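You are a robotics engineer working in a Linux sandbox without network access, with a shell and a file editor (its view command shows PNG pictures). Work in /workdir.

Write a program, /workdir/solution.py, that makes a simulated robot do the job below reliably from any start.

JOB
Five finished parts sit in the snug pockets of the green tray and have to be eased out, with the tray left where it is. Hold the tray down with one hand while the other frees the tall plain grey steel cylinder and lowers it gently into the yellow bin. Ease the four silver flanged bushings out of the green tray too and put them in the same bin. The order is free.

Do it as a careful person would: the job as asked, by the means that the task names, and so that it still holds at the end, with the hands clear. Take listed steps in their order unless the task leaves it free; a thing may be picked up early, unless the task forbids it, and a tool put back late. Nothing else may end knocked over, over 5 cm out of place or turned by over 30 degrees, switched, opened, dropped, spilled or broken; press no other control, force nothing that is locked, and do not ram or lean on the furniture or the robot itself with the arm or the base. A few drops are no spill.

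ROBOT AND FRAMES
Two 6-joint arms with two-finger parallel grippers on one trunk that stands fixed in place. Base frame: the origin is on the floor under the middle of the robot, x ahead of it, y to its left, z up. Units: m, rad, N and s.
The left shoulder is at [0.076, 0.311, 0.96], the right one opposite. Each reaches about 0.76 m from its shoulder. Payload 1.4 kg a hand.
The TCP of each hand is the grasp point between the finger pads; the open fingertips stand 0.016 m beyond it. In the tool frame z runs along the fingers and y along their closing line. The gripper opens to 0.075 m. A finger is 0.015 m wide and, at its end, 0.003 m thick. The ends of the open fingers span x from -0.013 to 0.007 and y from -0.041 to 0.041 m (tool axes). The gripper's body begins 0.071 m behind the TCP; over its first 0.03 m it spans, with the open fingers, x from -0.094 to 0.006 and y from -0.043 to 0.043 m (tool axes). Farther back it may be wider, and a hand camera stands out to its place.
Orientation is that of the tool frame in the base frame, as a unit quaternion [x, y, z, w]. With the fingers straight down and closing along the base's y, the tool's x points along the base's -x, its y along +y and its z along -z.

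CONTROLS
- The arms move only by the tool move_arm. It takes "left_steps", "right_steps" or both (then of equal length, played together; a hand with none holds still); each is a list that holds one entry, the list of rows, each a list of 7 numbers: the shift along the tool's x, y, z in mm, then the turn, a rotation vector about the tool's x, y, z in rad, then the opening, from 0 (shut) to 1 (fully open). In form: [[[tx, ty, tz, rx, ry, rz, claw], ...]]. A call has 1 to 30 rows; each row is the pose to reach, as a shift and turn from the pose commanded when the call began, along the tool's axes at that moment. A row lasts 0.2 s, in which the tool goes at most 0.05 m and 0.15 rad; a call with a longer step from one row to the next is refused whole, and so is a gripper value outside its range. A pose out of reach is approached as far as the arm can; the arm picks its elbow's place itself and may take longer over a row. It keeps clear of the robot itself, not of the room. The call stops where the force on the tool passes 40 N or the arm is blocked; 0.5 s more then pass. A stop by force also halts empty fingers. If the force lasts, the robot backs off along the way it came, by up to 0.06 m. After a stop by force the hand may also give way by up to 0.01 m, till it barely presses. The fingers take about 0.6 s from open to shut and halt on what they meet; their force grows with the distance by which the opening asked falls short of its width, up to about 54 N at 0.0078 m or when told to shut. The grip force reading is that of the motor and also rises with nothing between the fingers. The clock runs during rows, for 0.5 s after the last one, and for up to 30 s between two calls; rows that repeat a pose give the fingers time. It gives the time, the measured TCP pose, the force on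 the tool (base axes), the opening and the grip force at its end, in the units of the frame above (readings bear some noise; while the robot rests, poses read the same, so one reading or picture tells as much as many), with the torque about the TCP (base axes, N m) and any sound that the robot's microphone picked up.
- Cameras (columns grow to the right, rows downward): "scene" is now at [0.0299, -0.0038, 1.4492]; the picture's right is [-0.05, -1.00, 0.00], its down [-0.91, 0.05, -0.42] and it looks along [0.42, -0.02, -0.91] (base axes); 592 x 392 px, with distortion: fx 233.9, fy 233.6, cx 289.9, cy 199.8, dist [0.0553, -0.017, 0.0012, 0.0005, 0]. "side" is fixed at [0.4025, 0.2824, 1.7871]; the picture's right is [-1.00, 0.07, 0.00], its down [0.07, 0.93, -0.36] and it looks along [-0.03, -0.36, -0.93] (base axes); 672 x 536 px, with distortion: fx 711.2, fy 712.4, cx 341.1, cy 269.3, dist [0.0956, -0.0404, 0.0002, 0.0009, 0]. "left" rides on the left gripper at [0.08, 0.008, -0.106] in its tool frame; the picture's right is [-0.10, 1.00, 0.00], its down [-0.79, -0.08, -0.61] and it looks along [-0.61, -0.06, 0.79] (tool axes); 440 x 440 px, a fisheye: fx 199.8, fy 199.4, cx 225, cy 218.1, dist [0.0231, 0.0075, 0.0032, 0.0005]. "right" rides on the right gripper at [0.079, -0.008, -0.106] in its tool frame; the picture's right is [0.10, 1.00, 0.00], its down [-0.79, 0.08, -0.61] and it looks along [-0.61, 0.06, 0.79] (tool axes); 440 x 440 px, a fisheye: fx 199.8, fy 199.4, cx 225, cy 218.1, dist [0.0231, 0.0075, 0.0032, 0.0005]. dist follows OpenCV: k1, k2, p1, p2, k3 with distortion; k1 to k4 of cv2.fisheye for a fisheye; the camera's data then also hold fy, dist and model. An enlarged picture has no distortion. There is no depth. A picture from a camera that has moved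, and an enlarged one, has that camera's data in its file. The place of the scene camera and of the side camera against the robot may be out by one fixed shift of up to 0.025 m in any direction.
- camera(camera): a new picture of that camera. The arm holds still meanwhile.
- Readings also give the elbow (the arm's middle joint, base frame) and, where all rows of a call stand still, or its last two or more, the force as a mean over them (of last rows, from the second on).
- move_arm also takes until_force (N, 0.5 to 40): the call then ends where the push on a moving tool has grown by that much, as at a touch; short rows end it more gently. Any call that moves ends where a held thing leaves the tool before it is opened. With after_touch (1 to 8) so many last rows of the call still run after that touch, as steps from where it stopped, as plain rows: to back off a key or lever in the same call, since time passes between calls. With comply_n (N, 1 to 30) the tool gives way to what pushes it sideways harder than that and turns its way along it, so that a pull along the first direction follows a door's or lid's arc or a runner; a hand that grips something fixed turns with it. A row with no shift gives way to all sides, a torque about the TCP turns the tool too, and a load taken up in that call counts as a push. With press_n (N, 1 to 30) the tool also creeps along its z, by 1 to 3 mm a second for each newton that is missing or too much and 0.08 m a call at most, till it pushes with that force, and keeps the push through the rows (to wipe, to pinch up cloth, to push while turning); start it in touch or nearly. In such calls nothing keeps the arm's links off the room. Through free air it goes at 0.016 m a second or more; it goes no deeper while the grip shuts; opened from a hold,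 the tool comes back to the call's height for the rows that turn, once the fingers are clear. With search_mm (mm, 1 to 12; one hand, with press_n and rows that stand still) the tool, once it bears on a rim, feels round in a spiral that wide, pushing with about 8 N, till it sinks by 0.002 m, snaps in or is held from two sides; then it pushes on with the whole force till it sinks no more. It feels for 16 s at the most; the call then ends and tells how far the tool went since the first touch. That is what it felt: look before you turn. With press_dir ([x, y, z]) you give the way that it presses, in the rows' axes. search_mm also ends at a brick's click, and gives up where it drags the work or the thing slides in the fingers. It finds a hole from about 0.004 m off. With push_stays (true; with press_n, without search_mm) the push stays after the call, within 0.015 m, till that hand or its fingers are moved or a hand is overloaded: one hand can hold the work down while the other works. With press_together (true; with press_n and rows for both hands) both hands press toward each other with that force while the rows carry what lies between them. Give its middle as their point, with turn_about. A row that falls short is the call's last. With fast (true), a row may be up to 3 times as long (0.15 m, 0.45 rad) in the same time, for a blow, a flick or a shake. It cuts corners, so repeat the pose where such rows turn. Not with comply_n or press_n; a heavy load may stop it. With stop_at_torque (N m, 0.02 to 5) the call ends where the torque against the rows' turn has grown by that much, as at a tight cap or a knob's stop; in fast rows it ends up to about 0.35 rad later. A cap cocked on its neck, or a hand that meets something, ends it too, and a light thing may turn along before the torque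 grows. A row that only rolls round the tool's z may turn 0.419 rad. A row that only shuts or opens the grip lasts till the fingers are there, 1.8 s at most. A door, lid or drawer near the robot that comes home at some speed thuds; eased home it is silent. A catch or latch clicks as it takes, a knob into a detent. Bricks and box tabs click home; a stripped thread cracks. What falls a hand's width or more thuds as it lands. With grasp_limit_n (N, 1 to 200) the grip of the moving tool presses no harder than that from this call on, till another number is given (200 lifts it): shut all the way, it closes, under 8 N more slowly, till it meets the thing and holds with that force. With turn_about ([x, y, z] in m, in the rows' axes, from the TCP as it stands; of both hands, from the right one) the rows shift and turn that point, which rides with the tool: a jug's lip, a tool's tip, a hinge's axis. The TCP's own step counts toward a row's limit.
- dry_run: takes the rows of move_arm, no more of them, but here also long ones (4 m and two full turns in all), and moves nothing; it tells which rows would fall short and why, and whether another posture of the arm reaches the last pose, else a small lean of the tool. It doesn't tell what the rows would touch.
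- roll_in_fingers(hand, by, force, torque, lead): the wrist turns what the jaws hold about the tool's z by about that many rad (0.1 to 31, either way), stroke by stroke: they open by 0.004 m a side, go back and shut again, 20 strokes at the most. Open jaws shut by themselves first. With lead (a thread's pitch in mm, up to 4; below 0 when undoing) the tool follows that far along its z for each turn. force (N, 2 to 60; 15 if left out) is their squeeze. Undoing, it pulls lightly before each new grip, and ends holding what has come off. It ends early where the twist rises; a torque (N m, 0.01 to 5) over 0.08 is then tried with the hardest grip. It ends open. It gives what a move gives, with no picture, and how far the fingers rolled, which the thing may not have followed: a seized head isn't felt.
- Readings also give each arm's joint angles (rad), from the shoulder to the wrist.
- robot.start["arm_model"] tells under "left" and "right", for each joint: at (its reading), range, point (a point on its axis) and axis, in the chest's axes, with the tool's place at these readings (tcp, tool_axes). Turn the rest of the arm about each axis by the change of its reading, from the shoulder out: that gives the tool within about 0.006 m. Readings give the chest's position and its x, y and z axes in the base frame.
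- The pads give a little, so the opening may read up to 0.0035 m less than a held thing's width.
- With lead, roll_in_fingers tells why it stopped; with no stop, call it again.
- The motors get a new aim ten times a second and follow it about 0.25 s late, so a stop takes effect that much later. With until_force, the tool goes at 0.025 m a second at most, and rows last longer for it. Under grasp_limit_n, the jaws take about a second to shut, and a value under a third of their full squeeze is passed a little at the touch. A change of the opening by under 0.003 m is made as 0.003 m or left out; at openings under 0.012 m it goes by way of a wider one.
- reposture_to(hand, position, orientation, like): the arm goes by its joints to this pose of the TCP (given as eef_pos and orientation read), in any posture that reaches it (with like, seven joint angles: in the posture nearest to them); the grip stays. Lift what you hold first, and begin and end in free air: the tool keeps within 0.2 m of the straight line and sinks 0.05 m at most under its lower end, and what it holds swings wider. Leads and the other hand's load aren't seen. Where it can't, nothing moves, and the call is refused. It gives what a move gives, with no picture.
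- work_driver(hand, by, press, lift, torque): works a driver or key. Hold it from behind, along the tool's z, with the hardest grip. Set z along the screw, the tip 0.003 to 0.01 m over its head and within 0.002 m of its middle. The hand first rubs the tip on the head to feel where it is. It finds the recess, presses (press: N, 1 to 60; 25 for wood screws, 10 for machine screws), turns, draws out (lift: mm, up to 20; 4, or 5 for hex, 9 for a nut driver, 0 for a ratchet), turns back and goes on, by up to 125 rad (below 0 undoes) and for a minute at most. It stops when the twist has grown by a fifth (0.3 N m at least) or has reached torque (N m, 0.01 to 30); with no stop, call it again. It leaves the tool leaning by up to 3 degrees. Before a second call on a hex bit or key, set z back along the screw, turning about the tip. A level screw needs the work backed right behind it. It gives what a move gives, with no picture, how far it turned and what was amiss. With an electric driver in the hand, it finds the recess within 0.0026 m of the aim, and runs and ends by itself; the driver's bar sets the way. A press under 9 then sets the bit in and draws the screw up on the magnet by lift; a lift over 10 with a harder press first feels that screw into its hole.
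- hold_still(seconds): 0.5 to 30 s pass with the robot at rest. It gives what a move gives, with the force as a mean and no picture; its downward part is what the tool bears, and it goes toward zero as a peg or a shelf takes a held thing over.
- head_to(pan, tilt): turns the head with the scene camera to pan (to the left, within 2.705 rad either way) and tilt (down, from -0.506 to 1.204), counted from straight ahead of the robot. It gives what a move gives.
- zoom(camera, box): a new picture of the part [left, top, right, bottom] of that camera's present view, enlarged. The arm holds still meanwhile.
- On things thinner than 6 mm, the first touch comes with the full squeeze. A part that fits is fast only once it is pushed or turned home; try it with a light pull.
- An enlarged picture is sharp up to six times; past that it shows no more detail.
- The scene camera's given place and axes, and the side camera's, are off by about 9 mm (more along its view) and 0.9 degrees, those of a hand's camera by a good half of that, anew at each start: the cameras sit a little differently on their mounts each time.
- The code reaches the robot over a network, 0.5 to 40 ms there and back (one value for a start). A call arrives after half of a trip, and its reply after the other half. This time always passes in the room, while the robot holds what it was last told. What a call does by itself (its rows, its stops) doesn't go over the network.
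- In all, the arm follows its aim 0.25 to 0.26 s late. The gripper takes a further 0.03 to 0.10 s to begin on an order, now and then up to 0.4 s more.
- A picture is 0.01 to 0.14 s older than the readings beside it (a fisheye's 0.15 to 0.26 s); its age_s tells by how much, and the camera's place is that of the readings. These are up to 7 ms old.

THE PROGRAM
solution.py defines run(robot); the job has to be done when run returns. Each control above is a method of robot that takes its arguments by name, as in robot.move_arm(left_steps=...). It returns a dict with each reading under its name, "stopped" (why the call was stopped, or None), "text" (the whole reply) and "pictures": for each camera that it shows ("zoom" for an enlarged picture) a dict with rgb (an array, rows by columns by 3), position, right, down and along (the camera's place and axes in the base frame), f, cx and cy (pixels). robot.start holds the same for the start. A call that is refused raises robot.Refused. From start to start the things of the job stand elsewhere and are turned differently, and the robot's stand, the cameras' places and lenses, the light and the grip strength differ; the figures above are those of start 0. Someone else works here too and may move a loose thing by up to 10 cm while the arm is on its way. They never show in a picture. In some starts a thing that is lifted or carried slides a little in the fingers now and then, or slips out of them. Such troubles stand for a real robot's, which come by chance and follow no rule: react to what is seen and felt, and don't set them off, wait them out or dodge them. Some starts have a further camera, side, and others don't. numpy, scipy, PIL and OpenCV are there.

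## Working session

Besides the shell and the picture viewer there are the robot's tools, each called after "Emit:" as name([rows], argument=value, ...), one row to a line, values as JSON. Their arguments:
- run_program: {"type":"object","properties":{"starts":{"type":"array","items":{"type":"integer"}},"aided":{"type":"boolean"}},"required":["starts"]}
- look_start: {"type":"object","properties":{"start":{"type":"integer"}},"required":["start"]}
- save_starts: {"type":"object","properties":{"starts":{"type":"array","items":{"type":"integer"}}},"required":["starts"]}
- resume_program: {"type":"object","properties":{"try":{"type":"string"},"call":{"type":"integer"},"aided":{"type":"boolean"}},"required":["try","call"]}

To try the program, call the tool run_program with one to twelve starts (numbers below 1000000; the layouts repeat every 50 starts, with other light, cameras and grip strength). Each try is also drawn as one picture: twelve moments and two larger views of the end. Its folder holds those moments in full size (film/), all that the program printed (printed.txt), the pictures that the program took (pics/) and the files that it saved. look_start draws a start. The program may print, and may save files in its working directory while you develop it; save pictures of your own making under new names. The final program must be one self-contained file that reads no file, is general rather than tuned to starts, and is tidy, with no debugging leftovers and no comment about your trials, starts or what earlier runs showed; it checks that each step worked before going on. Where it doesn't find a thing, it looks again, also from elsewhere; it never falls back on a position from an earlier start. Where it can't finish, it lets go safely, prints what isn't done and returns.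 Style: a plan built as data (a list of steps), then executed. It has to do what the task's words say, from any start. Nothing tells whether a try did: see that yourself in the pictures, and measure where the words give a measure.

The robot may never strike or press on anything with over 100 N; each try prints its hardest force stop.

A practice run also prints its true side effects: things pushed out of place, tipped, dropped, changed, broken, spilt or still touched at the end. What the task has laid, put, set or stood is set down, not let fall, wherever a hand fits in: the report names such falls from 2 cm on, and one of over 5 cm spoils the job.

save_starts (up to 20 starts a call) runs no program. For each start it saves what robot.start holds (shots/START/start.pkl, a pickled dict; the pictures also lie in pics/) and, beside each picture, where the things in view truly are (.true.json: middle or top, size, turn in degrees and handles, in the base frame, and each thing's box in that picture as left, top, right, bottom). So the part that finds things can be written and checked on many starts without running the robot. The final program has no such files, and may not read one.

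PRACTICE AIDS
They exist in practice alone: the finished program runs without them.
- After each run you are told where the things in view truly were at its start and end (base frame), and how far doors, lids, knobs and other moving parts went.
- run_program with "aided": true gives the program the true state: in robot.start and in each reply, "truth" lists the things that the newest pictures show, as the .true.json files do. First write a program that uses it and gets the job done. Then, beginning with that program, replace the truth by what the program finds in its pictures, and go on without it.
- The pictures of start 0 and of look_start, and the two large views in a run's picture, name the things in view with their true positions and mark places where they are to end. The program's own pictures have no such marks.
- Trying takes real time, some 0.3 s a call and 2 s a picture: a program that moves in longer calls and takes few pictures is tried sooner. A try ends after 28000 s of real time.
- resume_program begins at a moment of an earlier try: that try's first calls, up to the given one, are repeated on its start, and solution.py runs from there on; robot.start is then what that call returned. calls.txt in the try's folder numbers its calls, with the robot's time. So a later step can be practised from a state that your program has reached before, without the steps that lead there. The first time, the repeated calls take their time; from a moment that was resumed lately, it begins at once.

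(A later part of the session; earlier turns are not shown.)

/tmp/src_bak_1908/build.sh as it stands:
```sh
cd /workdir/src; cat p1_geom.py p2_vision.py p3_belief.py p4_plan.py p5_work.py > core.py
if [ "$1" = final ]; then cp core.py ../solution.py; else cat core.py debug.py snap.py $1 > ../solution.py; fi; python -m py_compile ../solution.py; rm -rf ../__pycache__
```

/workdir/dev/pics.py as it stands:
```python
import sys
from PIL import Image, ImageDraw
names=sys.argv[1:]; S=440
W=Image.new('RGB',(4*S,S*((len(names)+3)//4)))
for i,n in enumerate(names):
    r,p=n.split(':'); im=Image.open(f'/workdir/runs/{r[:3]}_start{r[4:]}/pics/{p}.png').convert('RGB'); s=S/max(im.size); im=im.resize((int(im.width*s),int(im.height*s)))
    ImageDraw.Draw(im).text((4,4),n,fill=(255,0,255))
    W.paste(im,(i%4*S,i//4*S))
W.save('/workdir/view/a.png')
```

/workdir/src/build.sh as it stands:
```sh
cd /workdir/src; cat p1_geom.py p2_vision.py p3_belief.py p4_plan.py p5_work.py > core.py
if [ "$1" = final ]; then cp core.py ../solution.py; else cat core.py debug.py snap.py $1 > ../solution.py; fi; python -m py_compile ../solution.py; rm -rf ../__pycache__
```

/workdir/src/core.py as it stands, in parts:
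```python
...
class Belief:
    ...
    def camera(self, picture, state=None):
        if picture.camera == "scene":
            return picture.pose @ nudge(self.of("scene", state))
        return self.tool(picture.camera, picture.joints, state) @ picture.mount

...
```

View /workdir/runs/056_start409/film.png

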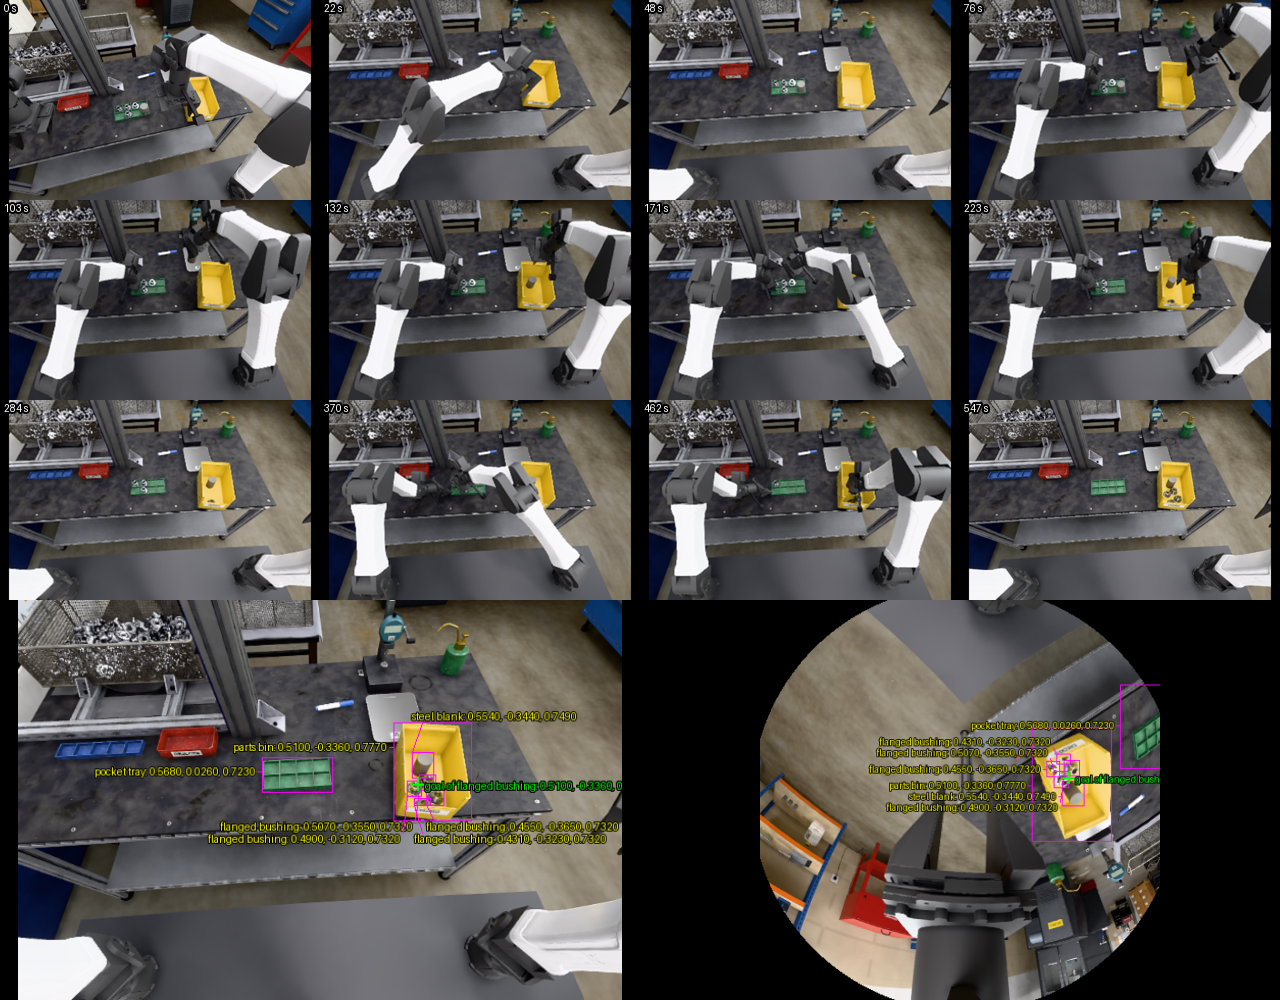

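```bash
cd /workdir/dev; python pics.py 056_403:080_zoom 056_408:074_zoom 056_409:175_zoom 056_411:206_right 056_411:219_zoom 056_412:084_zoom 056_412:185_zoom 056_412:299_zoom 056_412:361_zoom 056_446:082_zoom 056_446:184_zoom 056_409:013_zoom 056_409:021_left 056_409:032_right 056_409:034_zoom; cmp ../solution.py final_056.py && cmp ../solution.py ../src/core.py && echo same; grep -n -E "open\(|pickle|truth|DEBUG|import os|start [0-9]|trial" ../solution.py
```

```text
same
```

View /workdir/view/a.png

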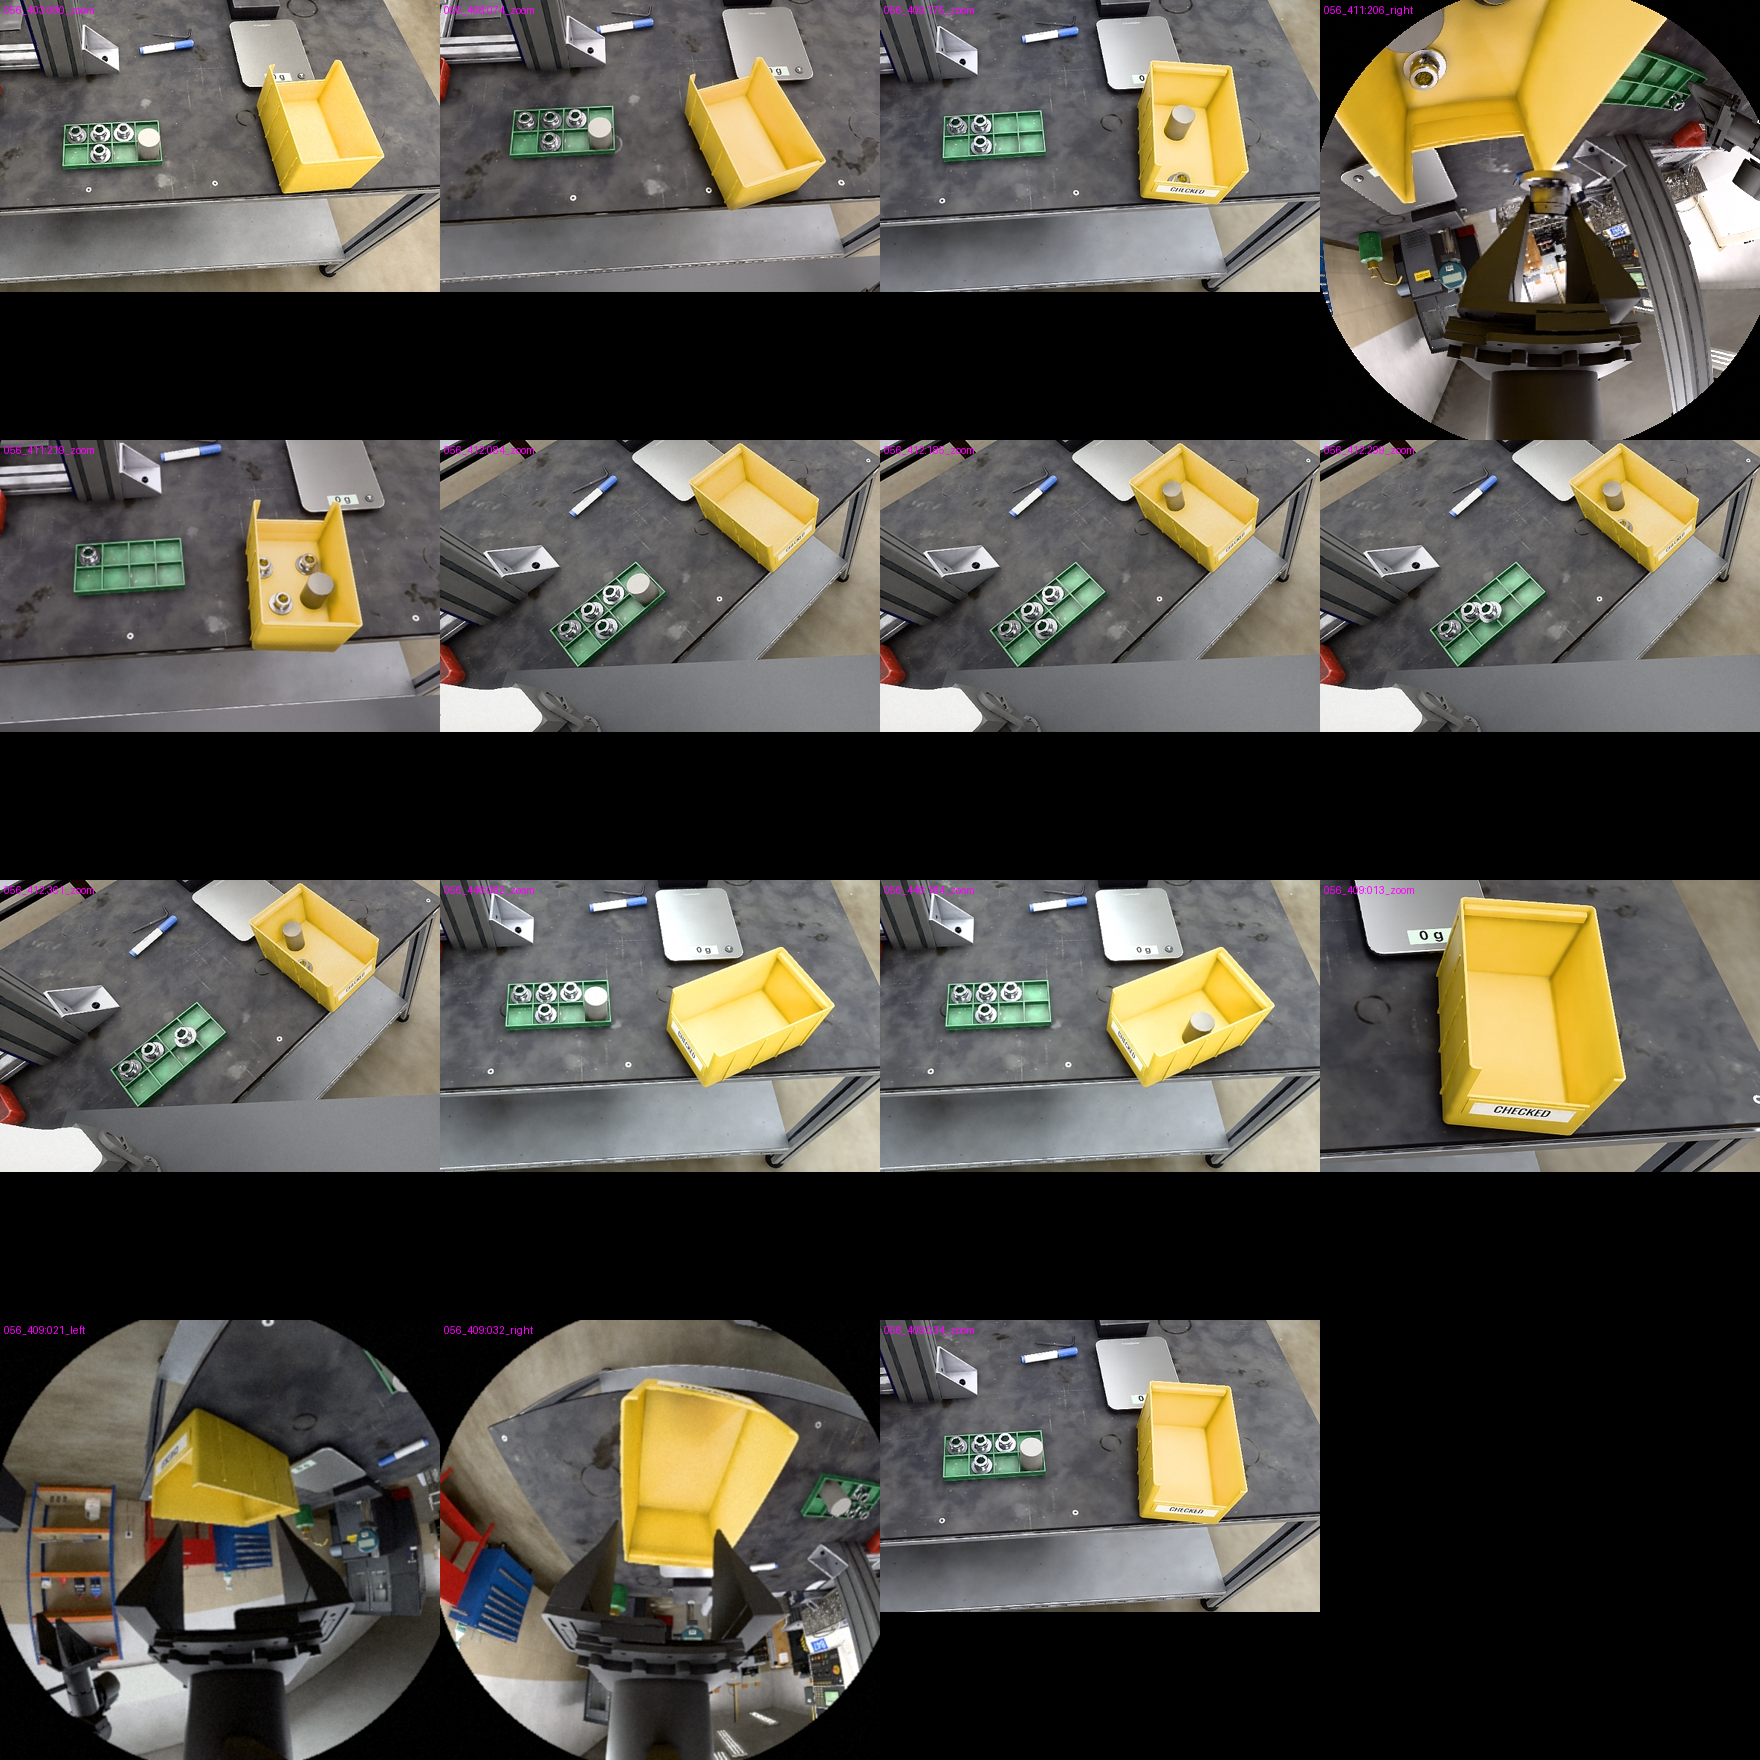

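```bash
cd /workdir; sed -n 172,186p runs/056_start411/calls.txt | tr '\n' ';'; cat runs/056_start411/pics/206_right.json | head -c 600; bash src/build.sh
```

```text
172 367.3 s zoom;173 367.6 s camera;174 368.8 s move_arm;175 371.4 s move_arm;176 372.2 s reposture_to;177 372.9 s reposture_to;178 374.5 s move_arm;179 378.2 s move_arm;180 382.8 s move_arm;181 384.1 s move_arm;182 385.5 s move_arm;183 389.2 s move_arm;184 394.0 s move_arm;185 394.0 s zoom;186 394.3 s zoom;{"position": [0.3263, -0.2225, 0.9249], "right": [-0.2041, 0.9268, 0.3153], "down": [0.2622, -0.2586, 0.9298], "along": [0.9432, 0.2724, -0.1901], "f": 199.8, "cx": 225.0, "cy": 218.1, "fy": 199.4, "dist": [0.0231, 0.0075, 0.0032, 0.0005], "model": "fisheye", "age_s": 0.17}
```

Emit:
run_program(starts=[411], aided=true)

```text
start 411: the program ran to its end; ended at 550 s after 270 calls; force stops 0; side effects: none; picture: runs/057_start411/film.png
truly, at the start (base frame, m): pocket tray middle [0.47, 0.079, 0.723], turned -90.0 degrees; steel blank middle [0.445, 0.003, 0.749], turned -90.0 degrees; parts bin middle [0.396, -0.214, 0.777], turned 84.0 degrees; flanged bushing middle [0.445, 0.104, 0.732], turned -90.0 degrees; flanged bushing middle [0.495, 0.104, 0.732], turned -90.0 degrees; flanged bushing middle [0.495, 0.054, 0.732], turned -90.0 degrees; flanged bushing middle [0.495, 0.155, 0.732], turned -90.0 degrees
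truly, at the end (base frame, m): pocket tray middle [0.468, 0.082, 0.723], turned -89.0 degrees; steel blank middle [0.38, -0.254, 0.749], turned 31.0 degrees; parts bin middle [0.396, -0.214, 0.777], turned 85.0 degrees; flanged bushing middle [0.339, -0.209, 0.732], turned -146.0 degrees; flanged bushing middle [0.433, -0.218, 0.732], turned -134.0 degrees; flanged bushing middle [0.488, -0.183, 0.732], turned -179.0 degrees; flanged bushing middle [0.478, -0.242, 0.732], turned -167.0 degrees
truly, parts that move: bench scale tare button slides from 0 (shut) to 2 (open) mm: -0 at the start, -0 to -0 on the way, -0 at the end; gauge lifting lever turns from 0 (shut) to 60 (open) degrees: 0 at the start, 0 to 0 on the way, 0 at the end; gauge plunger slides from 0 (shut) to 21 (open) mm: -0 at the start, -0 to -0 on the way, -0 at the end; gauge power button slides from 0 (shut) to 3 (open) mm: -0 at the start, -0 to -0 on the way, -0 at the end
put part 1 of 5 into the bin: the steel cylinder slipped out of the right hand
All five parts are in the bin.
```

```bash
cd /workdir; bash src/build.sh final; cmp solution.py dev/final_056.py && echo restored; f=runs/057_start411/dbg.txt; grep -E "ROUTE|PUT|SETBACK" $f | cut -c1-250; n=$(grep -n "SETBACK" $f | head -1 | cut -d: -f1); [ -n "$n" ] && sed -n "$((n-34)),$((n+8))p" $f | grep -v -E "^left_|^chest|^head" | cut -c1-200
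```

```text
restored
 29 ROUTE steel cylinder tray | left tray [-75.8 -25.2   4. ] tilt 25 side 0 cost 2.3 | right tray [ 75.8 -25.2   4. ] tilt 0 side 0 cost 0.8 | right bin [-41.  12.   4.] tilt 0 side 0 cost 1.4 6.4s
 55 SETBACK the steel cylinder slipped out of the right hand
 80 ROUTE steel cylinder tray | left tray [-75.8 -25.2   4. ] tilt 25 side 0 cost 2.2 | right tray [ 75.5 -26.4   4.2] tilt 0 side 1 cost 0.8 | right bin [-41.  12.   4.] tilt 0 side 0 cost 1.4 6.0s
123 PUT steel cylinder right bin [-41.  12.   4.] tilt 0 lean 0 cost 1.4 margin 9.6 believed [-42.2  12.8  34. ]
124 ROUTE flanged bushing tray | left tray [-75.8 -25.2   4. ] tilt 25 side 0 cost 1.1 | right tray [25.2 25.2  4. ] tilt 48 side 0 cost 3.0 | right bin [ 41. -84.   4.] tilt 48 side 10 cost 3.3 12.2s
158 PUT flanged bushing right bin [ 41. -84.   4.] tilt 48 lean 12 cost 3.3 margin 4.7 believed [ 43.  -88.1  17. ]
159 ROUTE flanged bushing tray | left tray [-75.8 -25.2   4. ] tilt 52 side -45 cost 5.0 | right tray [-25.2 -25.2   4. ] tilt 30 side 0 cost 1.9 | right bin [ 0. 60.  4.] tilt 30 side 0 cost 2.3 10.8s
204 PUT flanged bushing right bin [ 0. 60.  4.] tilt 30 lean 10 cost 2.3 margin 3.3 believed [-0.5 60.7 17. ]
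205 ROUTE flanged bushing tray | left tray [-75.8 -25.2   4. ] tilt 52 side -45 cost 0.2 | right tray [-25.2  25.2   4. ] tilt 30 side 0 cost 2.1 | right bin [  0. -36.   4.] tilt 30 side 0 cost 2.0 7.8s
237 PUT flanged bushing right bin [  0. -36.   4.] tilt 30 lean 10 cost 2.0 margin 7.1 believed [ -0.4 -37.   17. ]
238 ROUTE flanged bushing tray | left tray [-75.8 -25.2   4. ] tilt 52 side -45 cost 1.5 | right tray [-75.8  25.2   4. ] tilt 40 side 0 cost 2.2 | right bin [-20.5 -84.    4. ] tilt 40 side -10 cost 1.9 6.5s
265 PUT flanged bushing right bin [-20.5 -84.    4. ] tilt 40 lean 10 cost 1.9 margin 10.9 believed [-19.5 -85.8  17. ]
 37   slide left z 20.2 err [-1.2  0.4  0.8] defl [  0.   3.   1. -10.   1.  -1.] F [0.0, -0.1, 1.5] gap 0.0
 43    learn scene tray True 101 0.83 news [ 9.4  4.4 -1. ] left [ 9.4  3.9 -1.2] thing [-0.1 -0.2  0. ]
 43    learn scene bin True 68 0.92 news [-5.4 -0.6  4.8] left [-5.5 -0.5  4.7] thing [ 0. -0. -0.]
 44  travel right t 79.9 err [-2.1  0.5  2.2] gap 0.0601
 45    learn scene tray True 94 0.92 news [ 9.   1.5 -3.4] left [ 8.9  1.3 -3.5] thing [-0.  0. -0.]
 45    learn scene bin True 66 0.94 news [-6.1  0.4  2.9] left [-6.1  0.4  2.9] thing [ 0. -0. -0.]
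 46    learn right tray True 124 0.92 news [ 3.5 -1.3 -3.5] left [ 0.3 -0.4 -0.7] thing [ 0.5  0.6 -0.1]
 47   slide right z 115.0 err [ 0.6  0.7 -0.3] defl [-1. -2.  2.  1.  2. -7.] F [5.3, 3.1, 0.7] gap 0.0601
 48   slide right z 88.0 err [-0.2 -0.9  0.6] defl [  2.  10. -17.  11.  -2.   1.] F [-8.4, -5.1, 0.3] gap 0.0601
 49    learn right tray True 125 0.95 news [-0.5 -0.3 -0.3] left [-0.  -0.2 -0.3] thing [0.1 0.1 0. ]
 50   slide right z 50.0 err [-1.5  0.1  0.8] defl [-2.  0.  3. -9.  1. -4.] F [-5.6, -4.4, 0.4] gap 0.0601
 51   slide right z 50.0 err [-0.9 -0.7 -0.5] defl [-0.  2. -6.  1.  2. -5.] F [-5.5, -3.1, -0.2] gap 0.0601
 53 !! t: 93.0
right_eef_pos: [0.449, 0.0142, 0.8444]
right_orientation: [0.369, 0.929, 0.031, 0.004]
right_contact_force: [0.4, 0.4, 0.0]
right_moment: [-0.04, -0.01, -0.04]
right_finger_gap: 0.0
right_grasp_force: 41.6
right_joint angles: [0.585, 1.009, 0.0, 0.871, 1.21, 1.541, 1.342]
right_elbow: [0.2629, -0.1661, 1.1009]
right joints allow a turn about the tool's z of: [0.698, -0.698]
stopped in row 17 (right hand): the held thing left the tool; the commanded pose is now the measured one
 55 SETBACK the steel cylinder slipped out of the right hand
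 57   slide right z 128.3 err [ 0.1 -0.2  0. ] defl [ 0.  1. -1.  1.  0. -1.] F [0.3, 1.2, 1.4] gap 0.0
 59  travel right t 104.5 err [-1.1 -0.6  0.7] gap 0.0
 62   slide left z 80.2 err [-2.4  1.3 -2.2] defl [-1. -1. -7.  2.  1. -2.] F [1.7, -0.4, -1.3] gap 0.0
 63  travel left t 115.7 err [ 0.2 -0.6 -0.5] gap 0.0
 64    TRUTH ('ste', (0.444, 0.003, 0.749), None, 0)
 64    TRUTH ('fla', (0.444, 0.104, 0.732), None, 0)
 64    learn scene tray True 167 0.86 news [12.1 -0.8 -4. ] left [12.  -0.8 -3.9] thing [0.  0.1 0. ]
 64    learn scene bin True 156 0.96 news [-0.3  1.2  0.6] left [-0.5  1.2  0.5] thing [-0. -0. -0.]
```

```bash
cd /workdir; cat > solution.py <<'EOF'
def run(robot):
    s = robot.start
    print({k: s[k] for k in ("t", "right_eef_pos", "right_orientation", "right_contact_force", "right_finger_gap", "stopped") if k in s})
    r = robot.camera(camera="right")
    for t in r.get("truth", []):
        if t["name"] in ("flanged bushing", "parts bin"):
            print(t["name"], t["centre"], t.get("yaw"), t.get("tilt"))
EOF
```

```text
(no output)
```

Emit:
resume_program(try="056_start411", call=174, aided=true)

```text
start 411: the program ran to its end; ended at 369 s after 1 calls; force stops 0; side effects: pack tray is still touched; sample is still touched; picture: runs/058_start411/film.png
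truly, at the start (base frame, m): pocket tray middle [0.47, 0.079, 0.723], turned -90.0 degrees; steel blank middle [0.445, 0.003, 0.749], turned -90.0 degrees; parts bin middle [0.396, -0.214, 0.777], turned 84.0 degrees; flanged bushing middle [0.445, 0.104, 0.732], turned -90.0 degrees; flanged bushing middle [0.495, 0.104, 0.732], turned -90.0 degrees; flanged bushing middle [0.495, 0.054, 0.732], turned -90.0 degrees; flanged bushing middle [0.495, 0.155, 0.732], turned -90.0 degrees
truly, at the end (base frame, m): pocket tray middle [0.469, 0.079, 0.723], turned -90.0 degrees; steel blank middle [0.379, -0.254, 0.749], turned 36.0 degrees; parts bin middle [0.396, -0.214, 0.777], turned 85.0 degrees; flanged bushing middle [0.448, -0.259, 0.732], turned 137.0 degrees; flanged bushing middle [0.455, -0.184, 0.882], turned -170.0 degrees; flanged bushing middle [0.371, -0.195, 0.732], turned 139.0 degrees; flanged bushing middle [0.494, 0.155, 0.732], turned -90.0 degrees; reject tray middle [0.607, 0.419, 0.735], turned -90.0 degrees; bench scale tare button middle [0.589, -0.415, 0.734], slid to -0.0 (shut 0.0, open 0.002); bench scale middle [0.675, -0.36, 0.724], turned -90.0 degrees; marker pen middle [0.75, -0.061, 0.724], turned -82.0 degrees; hex key middle [0.81, -0.081, 0.717], turned -102.0 degrees; gauge lifting lever middle [0.835, -0.393, 0.9], turned to 0.0 degrees (shut 0.0, open 60.0); gauge power button middle [0.862, -0.35, 0.881], slid to -0.0 (shut 0.0, open 0.003)
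truly, parts that move: bench scale tare button slides from 0 (shut) to 2 (open) mm: -0 at the start, -0 to -0 on the way, -0 at the end; gauge lifting lever turns from 0 (shut) to 60 (open) degrees: 0 at the start, 0 to 0 on the way, 0 at the end; gauge power button slides from 0 (shut) to 3 (open) mm: -0 at the start, -0 to -0 on the way, -0 at the end
{'t': 368.8, 'right_eef_pos': [0.4522, -0.1883, 0.8957], 'right_orientation': [-0.001, 0.928, 0.198, 0.316], 'right_contact_force': [2.0, 0.0, -0.6], 'right_finger_gap': 0.0268, 'stopped': None}
parts bin [0.396, -0.214, 0.777] 85.0 0
flanged bushing [0.448, -0.259, 0.732] 137.0 0
flanged bushing [0.455, -0.184, 0.882] -170.0 22
flanged bushing [0.371, -0.195, 0.732] 139.0 0
flanged bushing [0.494, 0.155, 0.732] -90.0 0
```

Emit:
resume_program(try="056_start411", call=175, aided=true)

```text
start 411: the program ran to its end; ended at 372 s after 1 calls; force stops 0; side effects: pack tray is still touched; sample is still touched; picture: runs/059_start411/film.png
truly, at the start (base frame, m): pocket tray middle [0.47, 0.079, 0.723], turned -90.0 degrees; steel blank middle [0.445, 0.003, 0.749], turned -90.0 degrees; parts bin middle [0.396, -0.214, 0.777], turned 84.0 degrees; flanged bushing middle [0.445, 0.104, 0.732], turned -90.0 degrees; flanged bushing middle [0.495, 0.104, 0.732], turned -90.0 degrees; flanged bushing middle [0.495, 0.054, 0.732], turned -90.0 degrees; flanged bushing middle [0.495, 0.155, 0.732], turned -90.0 degrees
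truly, at the end (base frame, m): pocket tray middle [0.469, 0.079, 0.723], turned -90.0 degrees; steel blank middle [0.379, -0.254, 0.749], turned 36.0 degrees; parts bin middle [0.396, -0.214, 0.777], turned 85.0 degrees; flanged bushing middle [0.448, -0.259, 0.732], turned 137.0 degrees; flanged bushing middle [0.453, -0.184, 0.816], turned -170.0 degrees; flanged bushing middle [0.371, -0.195, 0.732], turned 139.0 degrees; flanged bushing middle [0.494, 0.155, 0.732], turned -90.0 degrees; bench scale tare button middle [0.589, -0.415, 0.734], slid to -0.0 (shut 0.0, open 0.002); bench scale middle [0.675, -0.36, 0.724], turned -90.0 degrees; reject tray middle [0.607, 0.419, 0.735], turned -90.0 degrees; marker pen middle [0.75, -0.061, 0.724], turned -82.0 degrees; hex key middle [0.81, -0.081, 0.717], turned -102.0 degrees; gauge lifting lever middle [0.835, -0.393, 0.9], turned to 0.0 degrees (shut 0.0, open 60.0); gauge power button middle [0.862, -0.35, 0.881], slid to -0.0 (shut 0.0, open 0.003)
truly, parts that move: bench scale tare button slides from 0 (shut) to 2 (open) mm: -0 at the start, -0 to -0 on the way, -0 at the end; gauge lifting lever turns from 0 (shut) to 60 (open) degrees: 0 at the start, 0 to 0 on the way, 0 at the end; gauge power button slides from 0 (shut) to 3 (open) mm: -0 at the start, -0 to -0 on the way, -0 at the end
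{'t': 371.6, 'right_eef_pos': [0.4505, -0.1894, 0.8291], 'right_orientation': [0.002, 0.929, 0.197, 0.312], 'right_contact_force': [-5.4, -0.2, -0.8], 'right_finger_gap': 0.0268, 'stopped': None}
parts bin [0.396, -0.214, 0.777] 85.0 0
flanged bushing [0.448, -0.259, 0.732] 137.0 0
flanged bushing [0.453, -0.184, 0.816] -170.0 22
flanged bushing [0.371, -0.195, 0.732] 139.0 0
flanged bushing [0.494, 0.155, 0.732] -90.0 0
```

```bash
cd /workdir; bash src/build.sh final; cmp solution.py dev/final_056.py && echo restored
```

```text
restored
```

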